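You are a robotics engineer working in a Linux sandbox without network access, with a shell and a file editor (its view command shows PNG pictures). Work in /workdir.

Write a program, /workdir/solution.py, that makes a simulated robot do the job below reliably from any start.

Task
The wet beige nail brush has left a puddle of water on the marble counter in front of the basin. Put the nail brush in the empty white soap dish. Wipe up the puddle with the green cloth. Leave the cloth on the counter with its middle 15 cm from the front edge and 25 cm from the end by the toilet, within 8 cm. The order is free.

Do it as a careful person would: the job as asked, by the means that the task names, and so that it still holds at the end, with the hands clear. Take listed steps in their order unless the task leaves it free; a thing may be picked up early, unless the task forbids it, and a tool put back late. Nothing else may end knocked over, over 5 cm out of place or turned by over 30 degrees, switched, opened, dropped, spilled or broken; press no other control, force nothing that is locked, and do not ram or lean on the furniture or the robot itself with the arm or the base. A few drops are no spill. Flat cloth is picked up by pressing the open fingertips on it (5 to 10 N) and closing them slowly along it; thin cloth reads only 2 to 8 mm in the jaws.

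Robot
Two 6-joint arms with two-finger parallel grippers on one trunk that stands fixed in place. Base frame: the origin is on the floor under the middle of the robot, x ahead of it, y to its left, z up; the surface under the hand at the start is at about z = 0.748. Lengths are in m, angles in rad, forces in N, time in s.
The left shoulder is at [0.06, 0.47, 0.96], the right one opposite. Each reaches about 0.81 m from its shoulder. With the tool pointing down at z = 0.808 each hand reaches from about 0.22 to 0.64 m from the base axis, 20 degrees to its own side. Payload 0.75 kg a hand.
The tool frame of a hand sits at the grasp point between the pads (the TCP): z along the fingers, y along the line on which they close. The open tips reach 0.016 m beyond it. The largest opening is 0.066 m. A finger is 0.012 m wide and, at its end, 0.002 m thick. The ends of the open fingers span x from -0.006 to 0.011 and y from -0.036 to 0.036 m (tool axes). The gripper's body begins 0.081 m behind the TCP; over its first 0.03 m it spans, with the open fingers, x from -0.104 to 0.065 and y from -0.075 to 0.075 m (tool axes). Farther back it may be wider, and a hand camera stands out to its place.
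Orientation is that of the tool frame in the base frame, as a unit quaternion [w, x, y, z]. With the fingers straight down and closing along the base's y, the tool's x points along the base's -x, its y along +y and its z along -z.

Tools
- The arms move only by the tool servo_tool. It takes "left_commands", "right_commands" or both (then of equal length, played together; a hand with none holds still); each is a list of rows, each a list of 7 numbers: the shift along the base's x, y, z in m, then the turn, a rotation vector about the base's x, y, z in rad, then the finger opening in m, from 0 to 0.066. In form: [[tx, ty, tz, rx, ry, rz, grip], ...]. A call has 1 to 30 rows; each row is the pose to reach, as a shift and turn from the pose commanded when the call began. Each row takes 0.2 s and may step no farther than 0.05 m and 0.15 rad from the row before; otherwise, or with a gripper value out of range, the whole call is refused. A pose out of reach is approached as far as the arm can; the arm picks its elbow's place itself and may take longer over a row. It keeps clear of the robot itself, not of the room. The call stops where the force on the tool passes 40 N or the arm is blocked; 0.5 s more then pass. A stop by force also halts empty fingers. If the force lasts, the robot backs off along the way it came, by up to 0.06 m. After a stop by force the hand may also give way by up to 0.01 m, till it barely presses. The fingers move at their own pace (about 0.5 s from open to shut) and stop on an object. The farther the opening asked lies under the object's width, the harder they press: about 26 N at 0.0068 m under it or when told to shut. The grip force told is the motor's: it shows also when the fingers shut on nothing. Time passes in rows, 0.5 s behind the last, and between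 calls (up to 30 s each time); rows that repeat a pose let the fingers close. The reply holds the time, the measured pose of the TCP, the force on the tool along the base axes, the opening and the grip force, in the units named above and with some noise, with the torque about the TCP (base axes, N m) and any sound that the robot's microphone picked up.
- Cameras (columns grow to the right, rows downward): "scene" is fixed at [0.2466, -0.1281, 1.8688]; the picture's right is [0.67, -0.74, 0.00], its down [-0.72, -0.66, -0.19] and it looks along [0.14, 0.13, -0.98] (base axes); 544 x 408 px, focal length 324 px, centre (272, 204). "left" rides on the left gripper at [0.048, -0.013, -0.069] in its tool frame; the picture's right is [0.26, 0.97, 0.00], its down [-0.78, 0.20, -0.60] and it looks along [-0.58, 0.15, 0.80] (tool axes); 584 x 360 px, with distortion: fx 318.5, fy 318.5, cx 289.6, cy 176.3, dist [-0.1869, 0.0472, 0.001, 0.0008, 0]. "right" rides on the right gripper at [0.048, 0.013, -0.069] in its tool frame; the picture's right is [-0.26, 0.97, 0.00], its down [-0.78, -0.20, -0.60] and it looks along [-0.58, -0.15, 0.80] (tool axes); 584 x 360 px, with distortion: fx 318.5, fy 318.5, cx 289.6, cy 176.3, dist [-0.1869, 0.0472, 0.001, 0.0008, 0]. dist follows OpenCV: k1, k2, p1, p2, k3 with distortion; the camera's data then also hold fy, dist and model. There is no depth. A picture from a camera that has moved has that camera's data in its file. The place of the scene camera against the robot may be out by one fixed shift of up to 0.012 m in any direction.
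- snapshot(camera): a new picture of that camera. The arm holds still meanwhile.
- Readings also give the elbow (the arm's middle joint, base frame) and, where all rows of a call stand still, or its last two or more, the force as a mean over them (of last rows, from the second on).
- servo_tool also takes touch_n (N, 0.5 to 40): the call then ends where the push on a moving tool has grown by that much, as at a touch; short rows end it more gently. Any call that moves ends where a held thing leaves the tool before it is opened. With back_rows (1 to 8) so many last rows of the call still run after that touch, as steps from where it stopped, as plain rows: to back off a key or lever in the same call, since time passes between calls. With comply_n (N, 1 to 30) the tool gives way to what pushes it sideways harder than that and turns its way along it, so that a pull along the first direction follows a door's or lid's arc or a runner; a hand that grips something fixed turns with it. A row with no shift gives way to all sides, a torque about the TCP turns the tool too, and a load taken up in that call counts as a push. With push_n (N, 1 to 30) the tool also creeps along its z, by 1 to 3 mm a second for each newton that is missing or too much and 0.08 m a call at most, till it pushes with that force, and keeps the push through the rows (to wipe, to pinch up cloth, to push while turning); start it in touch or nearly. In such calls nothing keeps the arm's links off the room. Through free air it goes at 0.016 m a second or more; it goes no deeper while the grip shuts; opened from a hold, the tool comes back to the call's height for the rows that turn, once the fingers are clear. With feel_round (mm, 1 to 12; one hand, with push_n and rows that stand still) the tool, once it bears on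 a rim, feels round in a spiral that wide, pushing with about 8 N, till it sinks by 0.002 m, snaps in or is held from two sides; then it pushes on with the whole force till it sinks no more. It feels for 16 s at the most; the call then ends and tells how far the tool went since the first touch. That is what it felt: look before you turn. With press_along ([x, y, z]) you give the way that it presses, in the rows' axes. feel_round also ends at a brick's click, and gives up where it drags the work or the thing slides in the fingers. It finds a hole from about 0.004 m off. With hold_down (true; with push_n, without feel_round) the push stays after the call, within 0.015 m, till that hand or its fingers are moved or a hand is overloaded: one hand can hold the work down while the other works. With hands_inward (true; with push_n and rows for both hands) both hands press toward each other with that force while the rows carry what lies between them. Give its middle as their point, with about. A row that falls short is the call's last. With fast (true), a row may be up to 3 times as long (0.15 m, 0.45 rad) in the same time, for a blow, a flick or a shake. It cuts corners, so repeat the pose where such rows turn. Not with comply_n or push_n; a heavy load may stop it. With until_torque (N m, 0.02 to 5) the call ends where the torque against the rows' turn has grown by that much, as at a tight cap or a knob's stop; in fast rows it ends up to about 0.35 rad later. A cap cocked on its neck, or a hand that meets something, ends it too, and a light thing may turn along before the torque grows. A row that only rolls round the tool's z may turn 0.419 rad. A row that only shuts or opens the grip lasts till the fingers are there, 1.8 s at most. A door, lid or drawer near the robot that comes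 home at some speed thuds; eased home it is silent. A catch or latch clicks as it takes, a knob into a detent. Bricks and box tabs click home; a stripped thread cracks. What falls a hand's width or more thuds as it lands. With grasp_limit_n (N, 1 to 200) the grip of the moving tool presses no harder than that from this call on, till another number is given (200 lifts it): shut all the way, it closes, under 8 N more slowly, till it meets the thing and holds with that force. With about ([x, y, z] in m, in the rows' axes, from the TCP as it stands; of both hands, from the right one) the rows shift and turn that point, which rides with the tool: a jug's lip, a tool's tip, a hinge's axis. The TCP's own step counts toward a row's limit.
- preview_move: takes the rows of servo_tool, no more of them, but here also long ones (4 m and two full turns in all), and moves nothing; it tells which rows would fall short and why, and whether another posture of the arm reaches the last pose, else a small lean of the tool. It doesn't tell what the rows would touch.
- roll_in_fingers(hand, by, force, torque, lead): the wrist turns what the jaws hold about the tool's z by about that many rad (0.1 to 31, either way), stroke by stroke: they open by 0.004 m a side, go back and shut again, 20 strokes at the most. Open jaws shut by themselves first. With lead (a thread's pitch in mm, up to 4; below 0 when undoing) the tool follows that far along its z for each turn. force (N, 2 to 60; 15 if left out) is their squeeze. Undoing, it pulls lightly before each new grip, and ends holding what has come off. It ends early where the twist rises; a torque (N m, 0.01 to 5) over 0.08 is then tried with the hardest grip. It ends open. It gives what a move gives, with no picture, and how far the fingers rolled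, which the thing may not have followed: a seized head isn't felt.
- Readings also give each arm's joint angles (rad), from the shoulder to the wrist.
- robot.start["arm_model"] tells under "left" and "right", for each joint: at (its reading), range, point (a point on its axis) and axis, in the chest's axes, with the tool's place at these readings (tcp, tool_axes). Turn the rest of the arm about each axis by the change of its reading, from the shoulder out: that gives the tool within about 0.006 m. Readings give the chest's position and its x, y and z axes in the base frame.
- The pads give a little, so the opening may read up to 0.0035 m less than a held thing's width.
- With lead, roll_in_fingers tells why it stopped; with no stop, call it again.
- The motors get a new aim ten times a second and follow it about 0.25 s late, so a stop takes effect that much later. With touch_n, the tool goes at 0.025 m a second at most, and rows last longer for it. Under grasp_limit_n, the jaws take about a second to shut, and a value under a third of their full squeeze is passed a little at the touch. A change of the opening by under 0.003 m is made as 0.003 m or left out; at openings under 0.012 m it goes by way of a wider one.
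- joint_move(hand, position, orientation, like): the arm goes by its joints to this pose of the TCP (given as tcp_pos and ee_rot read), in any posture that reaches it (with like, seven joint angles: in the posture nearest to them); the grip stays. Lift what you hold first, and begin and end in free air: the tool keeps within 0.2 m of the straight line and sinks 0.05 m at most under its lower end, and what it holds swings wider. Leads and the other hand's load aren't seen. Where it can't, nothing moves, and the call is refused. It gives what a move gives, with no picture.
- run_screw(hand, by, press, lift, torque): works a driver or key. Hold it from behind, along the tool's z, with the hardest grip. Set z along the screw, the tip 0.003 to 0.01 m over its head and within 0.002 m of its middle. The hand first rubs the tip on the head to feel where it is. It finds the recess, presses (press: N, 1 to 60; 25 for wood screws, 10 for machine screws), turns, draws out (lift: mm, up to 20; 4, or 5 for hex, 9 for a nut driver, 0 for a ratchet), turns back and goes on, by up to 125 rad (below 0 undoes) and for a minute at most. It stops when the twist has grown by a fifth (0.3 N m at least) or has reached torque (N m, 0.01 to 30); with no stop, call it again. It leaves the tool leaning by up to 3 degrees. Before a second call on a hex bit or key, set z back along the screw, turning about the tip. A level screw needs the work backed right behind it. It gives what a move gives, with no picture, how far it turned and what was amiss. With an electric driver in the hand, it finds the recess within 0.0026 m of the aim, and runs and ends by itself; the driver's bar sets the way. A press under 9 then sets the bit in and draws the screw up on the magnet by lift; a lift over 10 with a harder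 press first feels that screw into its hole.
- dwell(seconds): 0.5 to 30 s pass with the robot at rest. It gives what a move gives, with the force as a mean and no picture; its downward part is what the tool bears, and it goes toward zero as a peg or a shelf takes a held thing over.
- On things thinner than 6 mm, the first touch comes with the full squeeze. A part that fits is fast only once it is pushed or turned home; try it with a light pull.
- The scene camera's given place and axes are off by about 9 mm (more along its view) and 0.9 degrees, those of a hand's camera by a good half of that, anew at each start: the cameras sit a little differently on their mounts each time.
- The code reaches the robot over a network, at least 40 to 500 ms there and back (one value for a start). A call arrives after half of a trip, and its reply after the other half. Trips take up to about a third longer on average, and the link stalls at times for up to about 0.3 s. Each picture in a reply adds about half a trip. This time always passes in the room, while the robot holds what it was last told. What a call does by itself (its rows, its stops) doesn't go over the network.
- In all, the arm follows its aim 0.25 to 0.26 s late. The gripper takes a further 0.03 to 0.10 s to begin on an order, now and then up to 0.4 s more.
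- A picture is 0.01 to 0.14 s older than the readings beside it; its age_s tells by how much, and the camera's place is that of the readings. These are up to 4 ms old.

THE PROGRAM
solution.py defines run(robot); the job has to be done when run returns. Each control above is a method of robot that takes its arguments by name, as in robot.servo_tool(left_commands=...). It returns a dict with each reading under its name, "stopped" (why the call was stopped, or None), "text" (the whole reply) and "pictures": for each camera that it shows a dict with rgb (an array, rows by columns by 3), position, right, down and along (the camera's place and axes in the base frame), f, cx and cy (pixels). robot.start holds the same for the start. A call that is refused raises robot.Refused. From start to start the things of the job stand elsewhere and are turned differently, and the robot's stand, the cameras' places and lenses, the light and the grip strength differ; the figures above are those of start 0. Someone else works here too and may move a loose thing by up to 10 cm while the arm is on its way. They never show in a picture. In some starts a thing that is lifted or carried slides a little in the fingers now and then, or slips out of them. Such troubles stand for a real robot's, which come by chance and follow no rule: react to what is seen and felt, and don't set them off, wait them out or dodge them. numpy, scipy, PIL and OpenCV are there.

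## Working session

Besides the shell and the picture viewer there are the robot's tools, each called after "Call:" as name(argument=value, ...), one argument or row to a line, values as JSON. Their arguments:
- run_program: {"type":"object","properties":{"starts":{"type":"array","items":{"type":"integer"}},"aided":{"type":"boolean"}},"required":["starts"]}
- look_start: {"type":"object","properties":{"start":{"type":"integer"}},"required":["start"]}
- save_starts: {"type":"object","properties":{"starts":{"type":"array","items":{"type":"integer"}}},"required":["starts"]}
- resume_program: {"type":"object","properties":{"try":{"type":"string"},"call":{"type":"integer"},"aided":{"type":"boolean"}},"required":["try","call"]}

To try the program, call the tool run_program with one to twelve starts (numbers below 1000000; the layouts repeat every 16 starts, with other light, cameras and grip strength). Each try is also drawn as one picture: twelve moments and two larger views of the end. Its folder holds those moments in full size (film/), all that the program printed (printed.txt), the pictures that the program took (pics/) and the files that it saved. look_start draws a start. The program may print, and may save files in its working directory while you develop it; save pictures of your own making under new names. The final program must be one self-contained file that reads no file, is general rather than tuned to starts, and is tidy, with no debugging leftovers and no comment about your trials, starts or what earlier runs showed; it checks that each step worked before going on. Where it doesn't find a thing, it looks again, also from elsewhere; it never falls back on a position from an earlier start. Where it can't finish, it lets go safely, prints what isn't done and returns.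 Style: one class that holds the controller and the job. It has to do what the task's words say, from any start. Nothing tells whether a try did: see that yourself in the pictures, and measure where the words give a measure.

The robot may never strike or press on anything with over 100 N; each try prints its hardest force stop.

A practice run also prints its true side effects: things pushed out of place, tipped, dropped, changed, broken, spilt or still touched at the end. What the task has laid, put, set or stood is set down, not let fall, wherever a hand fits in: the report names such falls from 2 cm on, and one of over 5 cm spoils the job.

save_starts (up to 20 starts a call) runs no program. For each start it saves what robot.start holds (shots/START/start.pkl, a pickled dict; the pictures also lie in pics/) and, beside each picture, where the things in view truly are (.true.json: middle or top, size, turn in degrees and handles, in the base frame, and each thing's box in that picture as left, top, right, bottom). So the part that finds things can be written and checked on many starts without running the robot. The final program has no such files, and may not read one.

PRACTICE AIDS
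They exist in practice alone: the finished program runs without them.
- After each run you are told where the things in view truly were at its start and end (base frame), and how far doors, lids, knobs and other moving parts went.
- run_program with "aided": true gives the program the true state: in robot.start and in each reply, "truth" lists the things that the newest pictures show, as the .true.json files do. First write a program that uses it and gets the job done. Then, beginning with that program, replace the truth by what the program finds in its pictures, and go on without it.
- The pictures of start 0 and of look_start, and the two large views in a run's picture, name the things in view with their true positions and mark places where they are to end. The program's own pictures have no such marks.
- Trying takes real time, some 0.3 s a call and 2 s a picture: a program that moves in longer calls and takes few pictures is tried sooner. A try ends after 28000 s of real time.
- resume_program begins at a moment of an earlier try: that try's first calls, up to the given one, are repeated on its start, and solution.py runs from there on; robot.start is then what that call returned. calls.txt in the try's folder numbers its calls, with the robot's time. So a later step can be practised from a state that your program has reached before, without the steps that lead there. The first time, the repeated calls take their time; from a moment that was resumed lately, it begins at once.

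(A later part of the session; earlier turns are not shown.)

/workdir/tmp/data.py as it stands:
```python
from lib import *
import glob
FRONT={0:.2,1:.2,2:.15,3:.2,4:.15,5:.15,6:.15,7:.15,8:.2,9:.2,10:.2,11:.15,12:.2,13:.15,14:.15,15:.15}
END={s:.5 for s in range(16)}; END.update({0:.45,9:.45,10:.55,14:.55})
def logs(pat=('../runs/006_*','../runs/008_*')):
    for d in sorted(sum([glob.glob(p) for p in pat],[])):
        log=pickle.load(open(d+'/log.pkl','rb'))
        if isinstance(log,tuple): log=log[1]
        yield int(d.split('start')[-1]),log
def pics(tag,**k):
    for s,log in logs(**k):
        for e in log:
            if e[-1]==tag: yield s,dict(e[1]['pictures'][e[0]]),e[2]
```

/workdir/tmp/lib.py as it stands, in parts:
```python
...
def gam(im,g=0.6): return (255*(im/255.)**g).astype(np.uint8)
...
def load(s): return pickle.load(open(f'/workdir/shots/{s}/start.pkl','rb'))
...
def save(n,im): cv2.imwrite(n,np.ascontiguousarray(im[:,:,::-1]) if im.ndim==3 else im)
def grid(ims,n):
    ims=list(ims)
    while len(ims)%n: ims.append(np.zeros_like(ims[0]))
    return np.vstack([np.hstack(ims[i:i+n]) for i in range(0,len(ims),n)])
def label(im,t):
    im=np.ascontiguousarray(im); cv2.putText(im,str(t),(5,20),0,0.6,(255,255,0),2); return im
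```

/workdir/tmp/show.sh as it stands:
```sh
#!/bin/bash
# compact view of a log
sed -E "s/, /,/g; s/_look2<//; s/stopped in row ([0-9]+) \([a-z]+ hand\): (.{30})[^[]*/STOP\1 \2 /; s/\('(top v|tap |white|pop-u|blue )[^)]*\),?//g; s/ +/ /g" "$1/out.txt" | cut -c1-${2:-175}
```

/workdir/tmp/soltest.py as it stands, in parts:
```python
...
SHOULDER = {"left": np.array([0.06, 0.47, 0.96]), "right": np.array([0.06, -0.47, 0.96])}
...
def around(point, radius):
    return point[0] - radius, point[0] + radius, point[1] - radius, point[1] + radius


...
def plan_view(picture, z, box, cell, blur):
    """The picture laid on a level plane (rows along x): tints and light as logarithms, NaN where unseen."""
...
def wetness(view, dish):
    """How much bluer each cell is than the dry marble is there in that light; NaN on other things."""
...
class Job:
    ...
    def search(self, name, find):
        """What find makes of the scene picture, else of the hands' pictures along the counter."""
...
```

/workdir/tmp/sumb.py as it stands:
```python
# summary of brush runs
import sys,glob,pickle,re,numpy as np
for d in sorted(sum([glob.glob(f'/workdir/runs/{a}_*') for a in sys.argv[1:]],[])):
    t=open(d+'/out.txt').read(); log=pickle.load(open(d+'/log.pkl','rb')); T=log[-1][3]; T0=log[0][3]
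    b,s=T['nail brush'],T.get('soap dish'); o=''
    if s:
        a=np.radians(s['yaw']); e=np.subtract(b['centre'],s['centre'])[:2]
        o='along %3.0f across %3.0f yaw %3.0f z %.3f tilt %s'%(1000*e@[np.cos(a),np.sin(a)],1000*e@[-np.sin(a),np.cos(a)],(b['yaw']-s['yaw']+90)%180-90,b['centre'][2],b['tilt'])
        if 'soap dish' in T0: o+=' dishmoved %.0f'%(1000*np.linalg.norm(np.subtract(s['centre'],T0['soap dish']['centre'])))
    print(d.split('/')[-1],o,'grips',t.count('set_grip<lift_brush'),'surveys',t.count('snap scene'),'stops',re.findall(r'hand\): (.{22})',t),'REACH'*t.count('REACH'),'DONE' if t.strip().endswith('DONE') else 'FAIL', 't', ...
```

View /workdir/runs/013_start55/film.png

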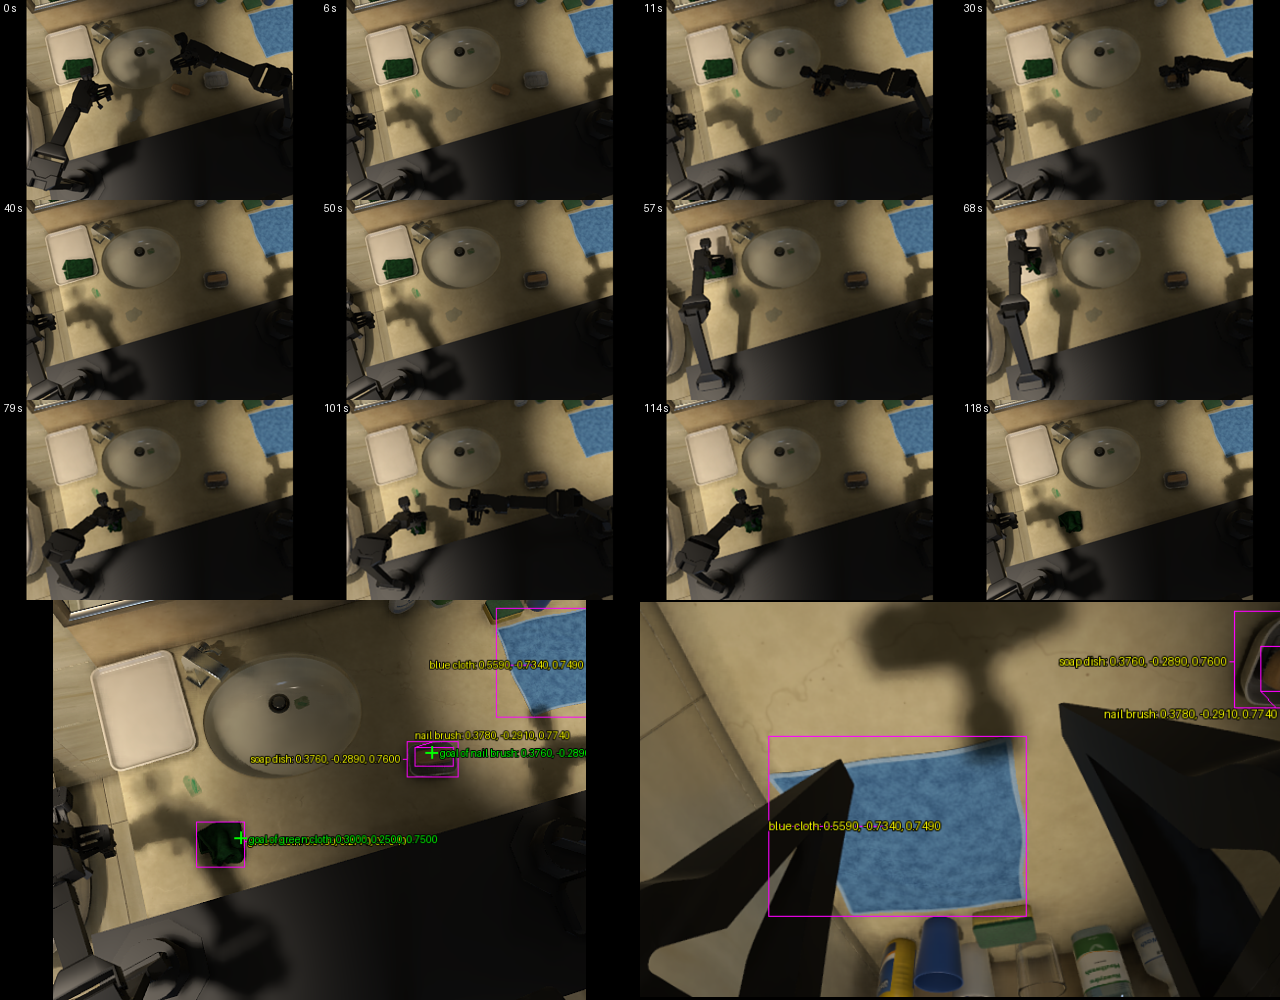

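```bash
cd /workdir/tmp; python sumb.py 013; ./show.sh ../runs/013_start55 150 | sed -n '/measure_counter/,$p' | sed -E 's/ \[\(.*//'
```

```text
013_start55 along  -2 across  -2 yaw   2 z 0.774 tilt 0 dishmoved 0 grips 1 surveys 6 stops ['the held thing left th']  DONE t 117.4
013_start56 along   7 across  -7 yaw   0 z 0.774 tilt 0 grips 1 surveys 6 stops []  DONE t 122.8
013_start57 along  -1 across   4 yaw  -2 z 0.774 tilt 0 dishmoved 0 grips 1 surveys 6 stops []  DONE t 122.7
013_start58 along  -1 across  -8 yaw  -5 z 0.774 tilt 0 dishmoved 10 grips 1 surveys 7 stops []  DONE t 141.2
 32 snap scene #9 [measure_counter<run]
 locate_corner -> [0.172,0.522]
 33 43.3 l n15 d[0.084,-0.163,-0.045] -> [0.3805,0.3597,0.9565] [114,1,0] F[-13.0,5.0,-2.0] gap 0.0660 [move<travel<look_at] 2s
 34 snap left #10 [look_at<measure_counter<run]
 locate_corner -> [0.166,0.506]
 35 45.0 l n4 d[-0.001,0.006,0.001] -> [0.384,0.361,0.9522] [137,0,0] F[16.0,-6.0,2.0] gap 0.0660 [move<travel<look_at] 1s
 36 snap left #11 [look_at<measure_counter<run]
 locate_corner -> [0.164,0.514]
 37 49.5 l n18 d[-0.084,0.159,0.05] -> [0.3033,0.5206,1.0056] [0,-2,-1] F[14.0,2.0,1.0] gap 0.0660 [move<travel<park] 3s
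 38 snap scene #12 [search<wipe_up<run]
 locate_puddle -> ('n',757,[0.28,0.148],[0.336,0.222])
 39 snap scene #13 [search<find_cloth<take_cloth]
 locate_cloth -> [0.627,0.392]
 40 52.1 l n8 d[0.253,-0.119,-0.066] -> [0.5492,0.4027,0.9388] [-8,0,0] F[-21.0,3.0,-4.0] gap 0.0660 [move<travel<look_at] 1s
 41 snap left #14 [look_at<take_cloth<wipe_up]
 locate_cloth -> [0.631,0.391]
 42 53.8 l n4 d[0.081,-0.012,-0.12] -> [0.6275,0.3914,0.8174] [-8,2,0] F[-26.0,4.0,2.0] gap 0.0660 [move<travel<pinch] 1s
 43 snap left #15 [pinch<take_cloth<wipe_up]
 44 56.6 l n10 d[0.0,0.0,0.0] -> [0.6327,0.39,0.7876] [-8,3,0] F[8.0,-0.0,6.0] gap 0.0660 [press_down<pinch<take_cloth] 2s
 45 59.2 l n10 d[0.0,0.0,0.0] -> [0.6349,0.3896,0.7751] [-8,3,0] F[-0.0,-0.0,13.0] gap 0.0656 [press_down<pinch<take_cloth] 23s
 46 61.8 l n10 d[0.0,0.0,0.0] -> [0.6351,0.3896,0.7748] [-8,4,0] F[2.0,-1.0,12.0] gap 0.0656 [press_down<pinch<take_cloth] 30s
 47 65.7 l n15 d[0.0,0.0,0.0] -> [0.6368,0.3861,0.7753] [-7,4,0] F[-5.0,1.0,3.0] gap 0.0251 inhand [-165.0,-706.0,-1.0] tilt 0 STOP7 the held thing le
 48 67.5 l n6 d[0.0,0.0,0.108] -> [0.6352,0.3862,0.8591] [-7,2,0] F[-3.0,0.0,-10.0] gap 0.0154 cloth [5.0,-2.0,-32.0] top 0.87 [move<rise<take_cloth] 
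 49 68.5 l n2 d[0.002,-0.0,0.024] -> [0.6378,0.386,0.8834] [-7,4,0] F[6.0,-0.0,-8.0] gap 0.0154 cloth [6.0,-2.0,-32.0] top 0.893 [move<rise<take_cloth
 50 71.9 l n14 d[-0.33,-0.109,-0.008] -> [0.3135,0.2797,0.9041] [0,2,1] F[13.0,-10.0,-2.0] gap 0.0152 cloth [3.0,-6.0,-33.0] top 0.914 [move<rub<wipe_
 51 72.8 l n1 d[-0.005,-0.003,-0.021] -> [0.3076,0.2751,0.8939] [0,1,0] F[1.0,-3.0,7.0] gap 0.0152 cloth [2.0,-6.0,-33.0] top 0.905 [move<rub<wipe_up]
 52 74.3 l n4 d[0.0,0.002,-0.081] -> [0.309,0.276,0.8122] [0,0,0] F[3.0,-3.0,6.0] gap 0.0152 cloth [2.0,-6.0,-31.0] top 0.823 [move<rub<wipe_up] 20s
 53 76.9 l n10 d[0.0,0.0,0.0] -> [0.3105,0.2748,0.7853] [0,0,0] F[2.0,-3.0,11.0] gap 0.0152 cloth [2.0,-4.0,-20.0] top 0.798 [press_down<rub<wipe_up] 
 54 79.5 l n10 d[0.0,0.0,0.0] -> [0.311,0.2743,0.7824] [0,0,0] F[2.0,-2.0,12.0] gap 0.0152 cloth [1.0,-3.0,-18.0] top 0.796 [press_down<rub<wipe_up] 3
 55 82.7 l n13 d[-0.003,-0.181,0.0] -> [0.3077,0.1017,0.7819] [0,0,0] F[-8.0,18.0,11.0] gap 0.0154 cloth [0.0,-1.0,-19.0] top 0.795 [rub<wipe_up<run] 
 56 83.7 l n2 d[0.018,-0.009,0.0] -> [0.319,0.0882,0.7816] [0,0,0] F[-13.0,17.0,10.0] gap 0.0154 cloth [-1.0,-0.0,-19.0] top 0.795 [rub<wipe_up<run] 1
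 57 86.9 l n13 d[0.007,0.189,0.0] -> [0.3343,0.2642,0.7791] [0,0,-1] F[10.0,-16.0,12.0] gap 0.0154 cloth [1.0,-5.0,-17.0] top 0.793 [rub<wipe_up<run] 
 58 88.3 l n4 d[-0.044,0.013,0.0] -> [0.298,0.2825,0.7792] [0,1,-1] F[17.0,-9.0,13.0] gap 0.0154 cloth [3.0,-5.0,-17.0] top 0.792 [rub<wipe_up<run] 22
 59 91.5 l n13 d[-0.008,-0.189,0.0] -> [0.2807,0.1046,0.7808] [0,0,0] F[-6.0,18.0,10.0] gap 0.0154 cloth [1.0,-2.0,-18.0] top 0.794 [rub<wipe_up<run] 
 60 92.5 l n2 d[0.027,-0.012,0.0] -> [0.2999,0.0877,0.7807] [0,0,0] F[-13.0,14.0,10.0] gap 0.0154 cloth [0.0,-2.0,-18.0] top 0.794 [rub<wipe_up<run] 1
 61 97.0 l n19 d[0.008,0.276,0.0] -> [0.3193,0.3552,0.7786] [0,0,-1] F[10.0,-13.0,13.0] gap 0.0154 cloth [2.0,-5.0,-17.0] top 0.792 [rub<wipe_up<run] 
 62 101.4 r n19 d[-0.028,0.731,-0.095] -> [0.2729,0.0855,0.9063] [69,13,0] F[-8.0,-23.0,-3.0] gap 0.0660 [move<travel<look_at] 63s
 63 snap right #16 [look_at<wipe_up<run]
 locate_drops -> None
 64 106.2 r n19 d[0.027,-0.726,0.091] -> [0.2979,-0.6291,0.9986] [0,0,0] F[-8.0,8.0,-6.0] gap 0.0660 [move<travel<park] 64s
 65 108.2 l n7 d[-0.003,-0.093,0.0] -> [0.3113,0.2758,0.7798] [0,0,0] F[-9.0,12.0,11.0] gap 0.0154 cloth [2.0,-2.0,-18.0] top 0.793 [rub<leave_cloth<r
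 66 110.0 l n1 d[0.0,0.0,0.0] -> [0.3121,0.2759,0.7797] [0,0,0] F[0.0,-0.0,3.0] gap 0.0403 inhand [65.0,-567.0,-6.0] tilt 0 [set_grip<let_go<leave_clo
 67 111.2 l n3 d[0.0,0.0,0.04] -> [0.3046,0.2765,0.8055] [0,-1,1] F[-2.0,3.0,-10.0] gap 0.0403 inhand [68.0,-568.0,-31.0] tilt 0 [move<rise<let_go] 10
 68 112.1 l n1 d[0.008,-0.001,0.014] -> [0.3119,0.2751,0.8207] [0,0,0] F[-2.0,-0.0,-10.0] gap 0.0403 inhand [66.0,-566.0,-47.0] tilt 0 [move<rise<let_
 69 114.3 l n1 d[0.0,0.0,0.0] -> [0.3124,0.2743,0.8219] [0,0,0] F[4.0,-3.0,0.0] gap 0.0660 [set_grip<let_go<leave_cloth] 1s
 70 115.3 l n2 d[0.0,0.0,0.036] -> [0.3128,0.275,0.8556] [0,0,0] F[-1.0,2.0,-11.0] gap 0.0660 [move<rise<travel] 1s
 71 117.4 l n7 d[-0.013,0.245,0.134] -> [0.3052,0.5112,0.9929] [0,0,-1] F[2.0,-1.0,-10.0] gap 0.0660 [move<travel<park] 1s
 72 snap scene #17 [search<find_cloth<leave_cloth]
 locate_cloth -> [0.302,0.299]
corner [0.166 0.514]
DONE
```

```bash
cd /workdir/tmp && cat > tw.py <<'E'
from lib import *
import sys,glob; sys.path.insert(0,'..'); import core as C
from data import FRONT,END
ims=[]
for d in sorted(sum([glob.glob(f'../runs/{a}') for a in sys.argv[1:]],[])):
    log=pickle.load(open(d+'/log.pkl','rb')); s=int(d.split('start')[-1]); c0=(FRONT[s%16]+.16,END[s%16]-.32)
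    for i,(c,p,last,T,who) in enumerate(log):
        if c=='right' and ('look_at<wipe_up' in who or 'look_at<water_left' in who):
            p['free']=np.float32(p['free'])
            v=C.plan_view(p,0.748,C.around(c0,0.135),0.001,0.002); w=C.wetness(v,None)
            wi=cv2.applyColorMap(np.uint8(np.clip(np.nan_to_num(w)/0.2*128+128,0,255)),cv2.COLORMAP_JET)[::-1,::-1,::-1]
            print(d[8:],i,'max %.3f sd %.4f'%(np.nanmax(w),np.nanstd(w)))
            ims.append(np.hstack([label(cv2.resize(gam(p['rgb'],0.8),(438,270)),'%d #%d'%(s,i)),cv2.resize(wi,(270,270))]))
save('v.png',grid(ims,2))
E
python tw.py '013_*'; ./show.sh ../runs/013_start58 150 | sed -n '/side_view/,/measure_counter/p' | sed -E "s/\('green[^)]*\),?//; s/\('towel.*//"; grep -h "pinch<" ../runs/013_*/out.txt | grep n15 | cut -c1-220; grep -A1 -h "locate_corner\|^corner" ../runs/013_*/out.txt | grep corner | tr '\n' ' '
```

```text
013_start55 16 max 0.803 sd 0.0540
013_start56 16 max 1.128 sd 0.0904
013_start57 16 max 0.924 sd 0.0658
013_start58 24 max 0.069 sd 0.0142
 17 snap right #6 [side_view<put_in_dish<stow_brush] [('nail ',[0.44,-0.161,0.81],160.0,0),('soap ',[0.447,-0.3
 18 22.5 r n4 d[-0.014,-0.078,-0.008] -> [0.4409,-0.2314,0.8237] [-21,0,1] F[18.0,11.0,-6.0] gap 0.0349 inhand [-10.0,-5.0,-15.0] tilt 5 [move<carry<p
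 19 snap right #7 [dish_from_beside<put_in_dish<stow_brush] [('nail ',[0.43,-0.233,0.809],157.0,5),('soap ',[0.
 dish [0.45,-0.302] -26 shown 0.29 sight 0.31
 20 snap scene #8 [dish_from_beside<put_in_dish<stow_brush] [('nail ',[0.43,-0.233,0.809],157.0,5),('soap ',[0.
 dish [0.449,-0.327] 67 shown 0.49 sight 1.00
 21 snap right #9 [side_view<put_in_dish<stow_brush] [('nail ',[0.43,-0.233,0.809],157.0,5),('soap ',[0.447,-0.
 22 24.4 r n2 d[0.04,0.024,-0.001] -> [0.4801,-0.2099,0.8372] [-25,1,1] F[-18.0,-10.0,-0.0] gap 0.0349 inhand [-9.0,-4.0,-15.0] tilt 5 [move<carry<put
 23 25.2 r n1 d[0.001,0.003,-0.014] -> [0.4826,-0.208,0.8228] [-26,0,0] F[-19.0,-11.0,0.0] gap 0.0349 inhand [-8.0,-5.0,-17.0] tilt 7 [move<carry<put_
 24 snap right #10 [dish_from_beside<put_in_dish<stow_brush] [('nail ',[0.473,-0.209,0.805],152.0,8),('soap ',[
 dish [0.453,-0.301] -24 shown 0.47 sight 0.50
 25 27.0 r n4 d[-0.021,-0.097,0.0] -> [0.4608,-0.3023,0.8102] [-24,-1,-1] F[19.0,8.0,-6.0] gap 0.0349 inhand [-11.0,-5.0,-17.0] tilt 6 [move<carry<hov
 26 27.9 r n1 d[0.001,-0.003,0.013] -> [0.462,-0.3049,0.8233] [-24,0,0] F[18.0,9.0,-5.0] gap 0.0349 inhand [-10.0,-4.0,-18.0] tilt 7 [move<carry<hover
 27 29.0 r n2 d[-0.0,-0.0,-0.015] -> [0.4651,-0.3045,0.8199] [-24,1,1] F[7.0,4.0,2.0] gap 0.0349 inhand [-9.0,-4.0,-18.0] tilt 9 [move<hover<put_in_di
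 28 30.1 r n2 d[-0.003,-0.001,-0.012] -> [0.4623,-0.305,0.8119] [-24,0,0] F[-3.0,-2.0,4.0] gap 0.0349 inhand [-10.0,-3.0,-18.0] tilt 8 [move<hover<put
 29 30.9 r n1 d[-0.001,-0.0,-0.004] -> [0.4608,-0.3057,0.8083] [-24,0,0] F[-9.0,-3.0,4.0] gap 0.0349 inhand [-10.0,-4.0,-17.0] tilt 7 [move<hover<put_
 30 snap right #11 [put_in_dish<stow_brush<run] [('nail ',[0.449,-0.305,0.79],153.0,7),('soap ',[0.446,-0.319,0
 dish [0.459,-0.294] -28 shown 0.01 sight 0.11
 31 snap right #12 [side_view<put_in_dish<stow_brush] [('nail ',[0.449,-0.305,0.789],153.0,7),('soap ',[0.446,-
 32 32.2 r n1 d[0.0,0.0,0.015] -> [0.4544,-0.3083,0.8081] [-24,-1,-1] F[-7.0,-3.0,-8.0] gap 0.0349 inhand [-11.0,-4.0,-17.0] tilt 6 [move<rise<carry] 
 33 33.1 r n1 d[0.006,0.003,0.015] -> [0.4588,-0.307,0.8185] [-24,0,0] F[1.0,1.0,-9.0] gap 0.0349 inhand [-10.0,-4.0,-17.0] tilt 7 [move<rise<carry] 1
 34 34.7 r n5 d[0.022,0.1,-0.004] -> [0.4884,-0.2073,0.8301] [-26,1,1] F[-17.0,-12.0,-0.0] gap 0.0349 inhand [-8.0,-5.0,-18.0] tilt 9 [move<carry<put_
 35 35.6 r n1 d[-0.007,-0.0,-0.007] -> [0.4821,-0.2074,0.8228] [-26,0,0] F[-18.0,-11.0,0.0] gap 0.0349 inhand [-9.0,-5.0,-18.0] tilt 8 [move<carry<put
 36 snap right #13 [dish_from_beside<put_in_dish<stow_brush] [('nail ',[0.472,-0.208,0.805],152.0,8),('soap ',[
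 dish [0.451,-0.311] -19 shown 0.45 sight 0.47
 37 37.4 r n5 d[-0.03,-0.104,0.0] -> [0.4492,-0.3082,0.8119] [-20,-1,-1] F[17.0,8.0,-6.0] gap 0.0349 inhand [-12.0,-4.0,-18.0] tilt 6 [move<carry<hove
 38 38.3 r n1 d[0.003,-0.003,-0.004] -> [0.4508,-0.3122,0.8084] [-19,0,0] F[18.0,7.0,-7.0] gap 0.0349 inhand [-10.0,-3.0,-18.0] tilt 7 [move<hover<put
 39 snap right #14 [put_in_dish<stow_brush<run] [('nail ',[0.44,-0.312,0.79],158.0,7),('soap ',[0.446,-0.319,0.
 dish [0.448,-0.315] -16 shown 0.25 sight 0.28
 40 41.1 r n10 d[0.0,0.0,0.0] -> [0.4584,-0.3102,0.797] [-19,1,1] F[5.0,1.0,11.0] gap 0.0349 inhand [-10.0,-4.0,-18.0] tilt 8 [press_down<put_in_dish<
 41 43.8 r n10 d[0.0,0.0,0.0] -> [0.4598,-0.3108,0.7942] [-19,2,2] F[5.0,1.0,11.0] gap 0.0349 inhand [-10.0,-4.0,-17.0] tilt 4 [press_down<put_in_dish
 42 44.8 r n1 d[0.0,0.0,0.0] -> [0.4574,-0.3111,0.7896] [-19,1,1] F[5.0,0.0,7.0] gap 0.0529 [set_grip<let_go<put_in_dish] 1s
 43 46.1 r n3 d[0.0,0.0,0.04] -> [0.4484,-0.3145,0.8088] [-19,0,0] F[-2.0,-2.0,-10.0] gap 0.0529 [move<rise<let_go] 1s
 44 47.1 r n2 d[0.009,0.003,0.021] -> [0.4575,-0.3112,0.8291] [-19,1,1] F[-3.0,-2.0,-11.0] gap 0.0529 [move<rise<let_go] 1s
 45 48.2 r n1 d[0.0,0.0,0.0] -> [0.4579,-0.311,0.8299] [-19,1,1] F[2.0,1.0,-8.0] gap 0.0659 [set_grip<let_go<put_in_dish] 1s
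 46 49.2 r n2 d[0.0,0.0,0.028] -> [0.4588,-0.3107,0.8558] [-19,1,1] F[-2.0,-1.0,-10.0] gap 0.0659 [move<rise<travel] 1s
 47 50.3 r n2 d[-0.053,0.03,0.022] -> [0.4142,-0.2778,0.8848] [-25,0,0] F[16.0,8.0,-4.0] gap 0.0659 [move<travel<look_at] 1s
 48 snap right #15 [look_at<settle_brush<stow_brush] [('nail ',[0.449,-0.312,0.774],156.0,0),('soap ',[0.446,-0
 dish [0.453,-0.316] -18 shown 0.77 sight 1.00
 brush [0.46,-0.311] -23 shown 0.86 sight 1.00
 dish [0.46,-0.311] -23 shown 0.86 sight 1.00
 dish [0.457,-0.309] -23 shown 0.91 sight 1.00
 dish [0.457,-0.309] -23 shown 0.90 sight 1.00
 dish [0.452,-0.307] -23 shown 0.79 sight 1.00
 lies_in -> 1.0
 49 53.4 r n10 d[-0.114,-0.362,0.111] -> [0.2959,-0.6364,1.0087] [0,0,1] F[-10.0,8.0,-8.0] gap 0.0659 [move<travel<park] 2s
 50 snap scene #16 [measure_counter<run] [('nail ',[0.449,-0.312,0.774],156.0,0),('soap ',[0.446,-0.319,0.76],1
 47  65.7 l n15 d[0.0, 0.0, 0.0] -> [0.6368, 0.3861, 0.7753] [-7, 4, 0] F[-5.0, 1.0, 3.0] gap 0.0251 inhand [-165.0, -706.0, -1.0] tilt 0 stopped in row 7 (left hand): the held thing left the tool; the commanded pose is 
 49  67.1 l n15 d[0.0, 0.0, 0.0] -> [0.6911, 0.374, 0.7775] [-8, 19, 0] F[-14.0, 2.0, 12.0] gap 0.0164 cloth [1.0, -2.0, -14.0] top 0.79   [pinch<take_cloth<wipe_up] 45s
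 46  70.3 l n15 d[0.0, 0.0, 0.0] -> [0.6889, 0.3256, 0.7782] [-12, 22, 0] F[1.0, -1.0, 12.0] gap 0.0158 cloth [4.0, -5.0, -15.0] top 0.789   [pinch<take_cloth<wipe_up] 59s
 69  83.2 l n15 d[0.0, 0.0, 0.0] -> [0.6853, 0.4201, 0.7758] [-4, 17, 0] F[11.0, -0.0, 12.0] gap 0.0158 cloth [7.0, 2.0, -14.0] top 0.787   [pinch<take_cloth<wipe_up] 54s
      locate_corner -> [0.172, 0.522]       locate_corner -> [0.166, 0.506]       locate_corner -> [0.164, 0.514] corner [0.166 0.514]       locate_corner -> [0.198, 0.49]       locate_corner -> [0.192, 0.5]       locate_corner -> [0.192, 0.498] corner [0.192 0.498]       locate_corner -> [0.152, 0.474]       locate_corner -> [0.21, 0.444]       locate_corner -> [0.21, 0.446] corner [0.21  0.446]       locate_corner -> [0.108, 0.54]       locate_corner -> [nan, 0.558]       locate_corner -> [0.194, 0.562]       locate_corner -> [0.19, 0.552] corner [0.19  0.555] 
```

View /workdir/tmp/v.png

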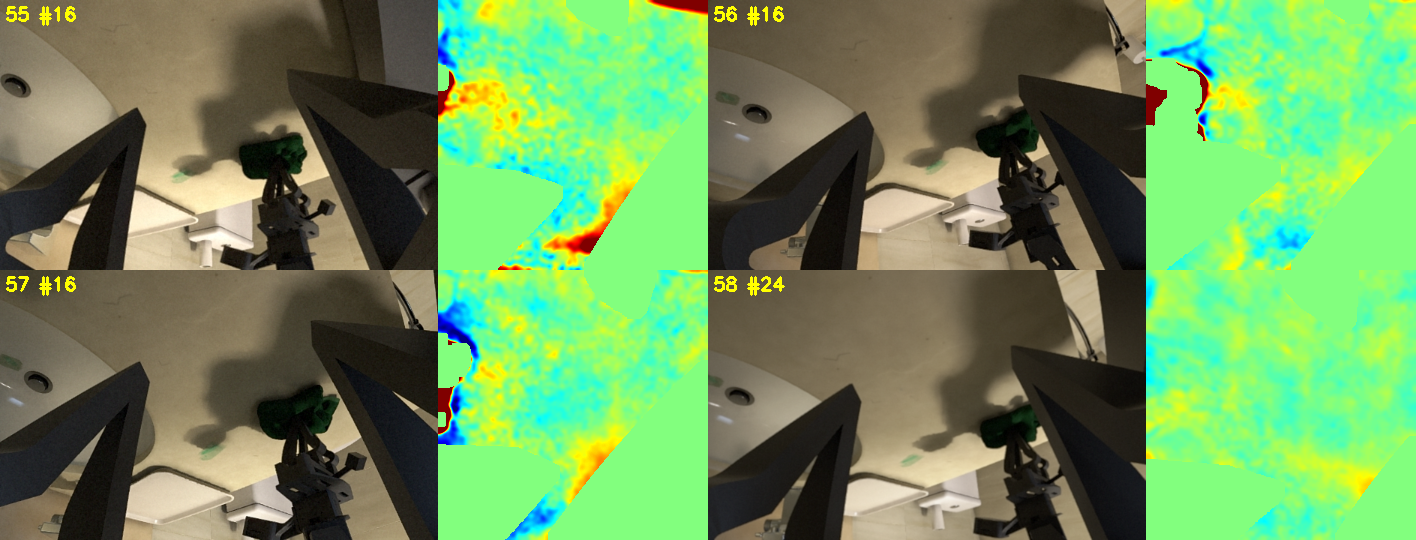

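```bash
cd /workdir/tmp && cat > tz.py <<'E'
import numpy as np,glob,re,sys; sys.path.insert(0,'..'); import core as C
def nums(s): return np.array([float(x) for x in re.findall(r'-?\d+\.?\d*',s)])
R=[]
for d in sorted(glob.glob('../runs/01[0-9]_*')):
    prev={}
    for l in open(d+'/out.txt'):
        m=re.search(r' ([lr]) n(\d+) +d(\[.*?\]) -> (\[.*?\]) (\[.*?\]) F(\[.*?\])',l)
        if not m: continue
        h='left' if m.group(1)=='l' else 'right'; dd,p,a,F=[nums(m.group(i)) for i in (3,4,5,6)]
        if h in prev and np.hypot(*dd[:2])>0.05 and 'stopped' not in l and '[move' in l and p[2]<0.92 and prev[h][0][2]<0.92:
            p0,F0=prev[h]; S=C.SHOULDER[h]; r0=np.hypot(*(p0-S)[:2]); r1=np.hypot(*(p-S)[:2]); u0=(p0-S)[:2]/r0; u1=(p-S)[:2]/r1
            t=dd[:2]/np.hypot(*dd[:2])
            R.append([(p-p0-dd)[2]*1000,F0[2],F0[:2]@u0,(r1-r0),t@u1,dd[2],r1,'carry' in l,F[2],F[:2]@u1])
        prev[h]=(p,F)
R=np.array(R); print(len(R))
for r in R[np.argsort(R[:,4])]: print('err %5.1f Fz0 %3.0f Fr0 %3.0f dr %5.2f rad %5.2f dz %6.3f r %.2f carry %d  Fz1 %3.0f Fr1 %3.0f'%tuple(r))
y=R[:,0]
for name,X in (('Fz',np.c_[R[:,1]]),('Fz Fr',R[:,1:3]),('Fz Fr rad',np.c_[R[:,1:3],np.tanh(3*R[:,4])]),('Fz rad',np.c_[R[:,1],np.tanh(3*R[:,4])]),('Fz Fr rad dz',np.c_[R[:,1:3],np.tanh(3*R[:,4]),np.tanh(R[:,5]/0.03)]),('Fz Fr dr dz',np.c_[R[:,1:3],np.tanh(R[:,3]/0.02),np.tanh(R[:,5]/0.03)])):
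    X=np.c_[X,np.ones(len(X))]; c=np.linalg.lstsq(X,y,rcond=None)[0]; e=y-X@c; print(name,c.round(2),'sd %.1f'%e.std(),e.min().round(),e.max().round())
e=y+np.clip(R[:,1],-10,10); print('now',e.mean(),e.std(),e.min(),e.max())
E
python tz.py
```

```text
65
err   8.1 Fz0 -10 Fr0  -2 dr -0.06 rad -1.00 dz  0.031 r 0.29 carry 0  Fz1  -4 Fr1  13
err -18.6 Fz0   5 Fr0   2 dr -0.11 rad -0.98 dz  0.001 r 0.43 carry 1  Fz1  -7 Fr1  16
err  19.3 Fz0  -9 Fr0  -2 dr -0.20 rad -0.98 dz -0.009 r 0.28 carry 1  Fz1  -5 Fr1  13
err  24.8 Fz0  -7 Fr0  11 dr -0.24 rad -0.96 dz -0.008 r 0.36 carry 1  Fz1  -6 Fr1  14
err  17.2 Fz0  -9 Fr0  -1 dr -0.16 rad -0.95 dz -0.007 r 0.41 carry 1  Fz1  -5 Fr1  16
err  20.8 Fz0  -9 Fr0  -1 dr -0.22 rad -0.87 dz -0.009 r 0.29 carry 1  Fz1  -5 Fr1  12
err   9.2 Fz0  -8 Fr0   1 dr -0.06 rad -0.86 dz  0.023 r 0.35 carry 0  Fz1  -4 Fr1  14
err   3.5 Fz0 -10 Fr0  -1 dr -0.04 rad -0.86 dz  0.020 r 0.25 carry 0  Fz1  -4 Fr1  12
err  -6.5 Fz0   6 Fr0   3 dr -0.08 rad -0.84 dz -0.004 r 0.21 carry 1  Fz1  -8 Fr1  12
err   9.9 Fz0  -9 Fr0  -1 dr -0.05 rad -0.84 dz  0.023 r 0.36 carry 0  Fz1  -4 Fr1  13
err   8.2 Fz0  -8 Fr0   0 dr -0.04 rad -0.82 dz  0.023 r 0.37 carry 0  Fz1  -4 Fr1  12
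err  21.8 Fz0  -7 Fr0   5 dr -0.23 rad -0.76 dz -0.008 r 0.34 carry 1  Fz1  -6 Fr1  14
err  10.8 Fz0 -11 Fr0  -3 dr -0.05 rad -0.67 dz -0.008 r 0.45 carry 1  Fz1  -6 Fr1  21
err  31.1 Fz0 -10 Fr0  -1 dr -0.32 rad -0.66 dz -0.009 r 0.32 carry 0  Fz1  -4 Fr1  14
err   5.0 Fz0  -9 Fr0  -1 dr -0.03 rad -0.65 dz  0.031 r 0.37 carry 0  Fz1  -3 Fr1  12
err -10.9 Fz0   0 Fr0 -21 dr -0.08 rad -0.62 dz  0.000 r 0.42 carry 1  Fz1  -6 Fr1  19
err  27.9 Fz0 -10 Fr0  -2 dr -0.25 rad -0.59 dz -0.009 r 0.40 carry 0  Fz1  -5 Fr1  18
err -12.6 Fz0   0 Fr0 -22 dr -0.06 rad -0.57 dz  0.000 r 0.43 carry 1  Fz1  -6 Fr1  21
err  28.7 Fz0  -8 Fr0   6 dr -0.27 rad -0.57 dz -0.008 r 0.32 carry 0  Fz1  -2 Fr1  16
err  25.3 Fz0  -9 Fr0  -0 dr -0.24 rad -0.56 dz -0.008 r 0.40 carry 0  Fz1  -5 Fr1  12
err   7.0 Fz0 -10 Fr0  -2 dr -0.03 rad -0.53 dz  0.022 r 0.40 carry 0  Fz1  -4 Fr1  18
err  15.0 Fz0  -9 Fr0  -1 dr -0.14 rad -0.52 dz -0.001 r 0.38 carry 1  Fz1  -4 Fr1  15
err  -7.7 Fz0   1 Fr0 -15 dr -0.05 rad -0.35 dz  0.000 r 0.45 carry 1  Fz1  -4 Fr1  -9
err   3.9 Fz0  -8 Fr0  -2 dr -0.01 rad -0.17 dz  0.023 r 0.39 carry 0  Fz1  -4 Fr1  14
err  17.6 Fz0  -9 Fr0  -3 dr -0.16 rad -0.15 dz -0.008 r 0.38 carry 1  Fz1  -5 Fr1  15
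err  22.3 Fz0  -7 Fr0   5 dr -0.20 rad -0.13 dz -0.005 r 0.34 carry 1  Fz1  -6 Fr1  14
err  -9.1 Fz0   4 Fr0   0 dr -0.02 rad -0.04 dz  0.001 r 0.32 carry 1  Fz1  -5 Fr1  11
err  19.8 Fz0  -8 Fr0  -4 dr -0.25 rad -0.00 dz  0.025 r 0.30 carry 0  Fz1  -3 Fr1  14
err  10.3 Fz0  -9 Fr0  -3 dr -0.04 rad  0.00 dz -0.008 r 0.40 carry 1  Fz1  -5 Fr1  -9
err   2.0 Fz0  -9 Fr0  -1 dr -0.00 rad  0.05 dz  0.022 r 0.48 carry 0  Fz1  -5 Fr1   8
err   8.2 Fz0 -10 Fr0  -1 dr -0.09 rad  0.05 dz  0.001 r 0.29 carry 1  Fz1  -9 Fr1   4
err  -2.2 Fz0   3 Fr0 -13 dr -0.00 rad  0.08 dz  0.005 r 0.33 carry 1  Fz1  -1 Fr1 -12
err  11.4 Fz0 -11 Fr0  -2 dr -0.02 rad  0.13 dz -0.009 r 0.34 carry 1  Fz1  -1 Fr1  -5
err  16.0 Fz0  -9 Fr0   5 dr  0.03 rad  0.29 dz  0.007 r 0.48 carry 1  Fz1   0 Fr1 -18
err   3.8 Fz0  -4 Fr0  12 dr  0.01 rad  0.31 dz  0.002 r 0.26 carry 0  Fz1  -2 Fr1 -12
err  22.6 Fz0  -8 Fr0   5 dr  0.03 rad  0.33 dz -0.007 r 0.54 carry 1  Fz1   0 Fr1 -22
err   8.4 Fz0  -7 Fr0   3 dr  0.00 rad  0.36 dz  0.020 r 0.29 carry 0  Fz1  -3 Fr1 -13
err  -2.0 Fz0   1 Fr0 -11 dr  0.02 rad  0.36 dz -0.000 r 0.35 carry 1  Fz1   2 Fr1 -14
err   3.8 Fz0  -9 Fr0   1 dr  0.03 rad  0.39 dz  0.031 r 0.37 carry 0  Fz1  -4 Fr1  -8
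err   4.9 Fz0  -3 Fr0  13 dr  0.02 rad  0.39 dz -0.008 r 0.40 carry 1  Fz1   1 Fr1 -15
err   7.9 Fz0  -5 Fr0  17 dr  0.02 rad  0.40 dz -0.009 r 0.42 carry 1  Fz1   1 Fr1 -14
err   8.8 Fz0 -11 Fr0  -1 dr  0.03 rad  0.40 dz -0.001 r 0.32 carry 1  Fz1   1 Fr1 -13
err   9.6 Fz0  -6 Fr0  16 dr  0.03 rad  0.44 dz -0.003 r 0.43 carry 1  Fz1   0 Fr1 -16
err   2.8 Fz0   1 Fr0 -12 dr  0.02 rad  0.45 dz -0.053 r 0.35 carry 0  Fz1   4 Fr1 -12
err   0.2 Fz0  -2 Fr0 -20 dr  0.02 rad  0.49 dz -0.070 r 0.50 carry 0  Fz1   4 Fr1 -20
err  15.0 Fz0 -10 Fr0  -4 dr  0.07 rad  0.51 dz  0.001 r 0.50 carry 1  Fz1   0 Fr1 -21
err   0.3 Fz0  -2 Fr0 -16 dr  0.03 rad  0.55 dz -0.067 r 0.48 carry 0  Fz1   3 Fr1 -16
err  -0.8 Fz0  -2 Fr0 -22 dr  0.03 rad  0.55 dz -0.062 r 0.60 carry 0  Fz1   2 Fr1 -25
err   8.4 Fz0  -6 Fr0  15 dr  0.06 rad  0.57 dz -0.007 r 0.41 carry 1  Fz1   2 Fr1 -13
err   0.1 Fz0  -1 Fr0 -21 dr  0.03 rad  0.60 dz -0.064 r 0.57 carry 0  Fz1  -0 Fr1 -27
err   7.6 Fz0 -11 Fr0  -4 dr  0.04 rad  0.67 dz -0.010 r 0.33 carry 1  Fz1   3 Fr1 -13
err  15.6 Fz0  -9 Fr0   1 dr  0.07 rad  0.69 dz -0.004 r 0.50 carry 1  Fz1  -0 Fr1 -21
err  -2.2 Fz0  -1 Fr0  -5 dr  0.19 rad  0.76 dz -0.002 r 0.53 carry 1  Fz1   0 Fr1 -22
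err  -1.7 Fz0   1 Fr0   9 dr  0.07 rad  0.77 dz -0.004 r 0.35 carry 1  Fz1   0 Fr1 -13
err   0.4 Fz0  -2 Fr0 -22 dr  0.04 rad  0.77 dz -0.067 r 0.57 carry 0  Fz1   0 Fr1 -27
err  -2.2 Fz0   0 Fr0 -10 dr  0.08 rad  0.82 dz -0.004 r 0.40 carry 1  Fz1   0 Fr1 -12
err  -0.6 Fz0   2 Fr0 -11 dr  0.08 rad  0.83 dz  0.008 r 0.40 carry 1  Fz1   0 Fr1 -12
err  10.3 Fz0 -10 Fr0  -2 dr  0.05 rad  0.91 dz -0.078 r 0.36 carry 0  Fz1   4 Fr1 -13
err  -2.0 Fz0  -1 Fr0 -15 dr  0.05 rad  0.92 dz -0.063 r 0.48 carry 0  Fz1   3 Fr1 -16
err   6.4 Fz0  -5 Fr0  13 dr  0.07 rad  0.92 dz -0.007 r 0.40 carry 1  Fz1   1 Fr1 -13
err  -0.3 Fz0   0 Fr0   9 dr  0.12 rad  0.99 dz -0.007 r 0.50 carry 1  Fz1   1 Fr1 -15
err  -2.6 Fz0  -1 Fr0 -17 dr  0.07 rad  0.99 dz -0.051 r 0.61 carry 0  Fz1   1 Fr1 -26
err  -4.5 Fz0   5 Fr0   2 dr  0.10 rad  0.99 dz  0.006 r 0.38 carry 1  Fz1   0 Fr1 -13
err   3.5 Fz0 -11 Fr0   0 dr  0.11 rad  1.00 dz -0.010 r 0.32 carry 1  Fz1   2 Fr1 -11
err   4.0 Fz0  -9 Fr0   1 dr  0.12 rad  1.00 dz  0.000 r 0.33 carry 1  Fz1   0 Fr1 -10
Fz [-1.58 -1.35] sd 7.1 -13.0 17.0
Fz Fr [-1.44  0.22 -0.16] sd 6.9 -12.0 17.0
Fz Fr rad [-1.38  0.22 -1.58  0.39] sd 6.7 -14.0 16.0
Fz rad [-1.52 -1.47 -0.86] sd 7.0 -13.0 16.0
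Fz Fr rad dz [-1.42  0.34 -3.08 -7.52 -0.18] sd 6.0 -15.0 15.0
Fz Fr dr dz [-1.41  0.34 -2.94 -7.56 -0.44] sd 6.0 -15.0 13.0
now 1.8307692307692311 7.640074970975749 -13.600000000000062 21.10000000000001
```

```bash
cd /workdir/tmp && cat >> tz.py <<'E'
print()
for name,X in (('Fz dr',np.c_[R[:,1],R[:,3]]),('Fz dr sdr',np.c_[R[:,1],R[:,3],np.tanh(R[:,3]/0.02)]),('Fz dr sdr dz',np.c_[R[:,1],R[:,3],np.tanh(R[:,3]/0.02),np.tanh(R[:,5]/0.03)]),('Fz dr Fz1',np.c_[R[:,1],R[:,3],R[:,8]]),('Fz dr retract',np.c_[R[:,1],R[:,3],R[:,3]<0])):
    X=np.c_[X,np.ones(len(X))]; c=np.linalg.lstsq(X,y,rcond=None)[0]; e=y-X@c; print(name,c.round(2),'sd %.1f'%e.std(),e.min().round(),e.max().round())
    k=R[:,7]>0; c=np.linalg.lstsq(X[k],y[k],rcond=None)[0]; e=(y-X@c)[k]; print('   carry',c.round(2),'sd %.1f'%e.std(),e.min().round(),e.max().round())
E
python tz.py | tail -10
```

```text
Fz dr [ -1.29 -40.85  -1.09] sd 5.7 -16.0 15.0
   carry [ -1.5  -26.19  -1.17] sd 6.0 -13.0 13.0
Fz dr sdr [ -1.3  -88.05   7.01  -2.54] sd 4.3 -13.0 11.0
   carry [ -1.29 -90.18   8.31  -1.87] sd 4.6 -12.0 9.0
Fz dr sdr dz [ -1.29 -89.63   7.25   0.51  -2.48] sd 4.3 -13.0 11.0
   carry [ -1.27 -89.53   8.28  -1.62  -1.94] sd 4.6 -12.0 9.0
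Fz dr Fz1 [ -1.25 -65.48   1.23   0.78] sd 4.9 -12.0 14.0
   carry [ -1.3  -60.73   1.37   2.05] sd 5.4 -11.0 12.0
Fz dr retract [ -1.29 -77.74 -10.76   3.22] sd 4.5 -13.0 11.0
   carry [ -1.3  -73.53 -12.08   4.67] sd 5.0 -13.0 10.0
```

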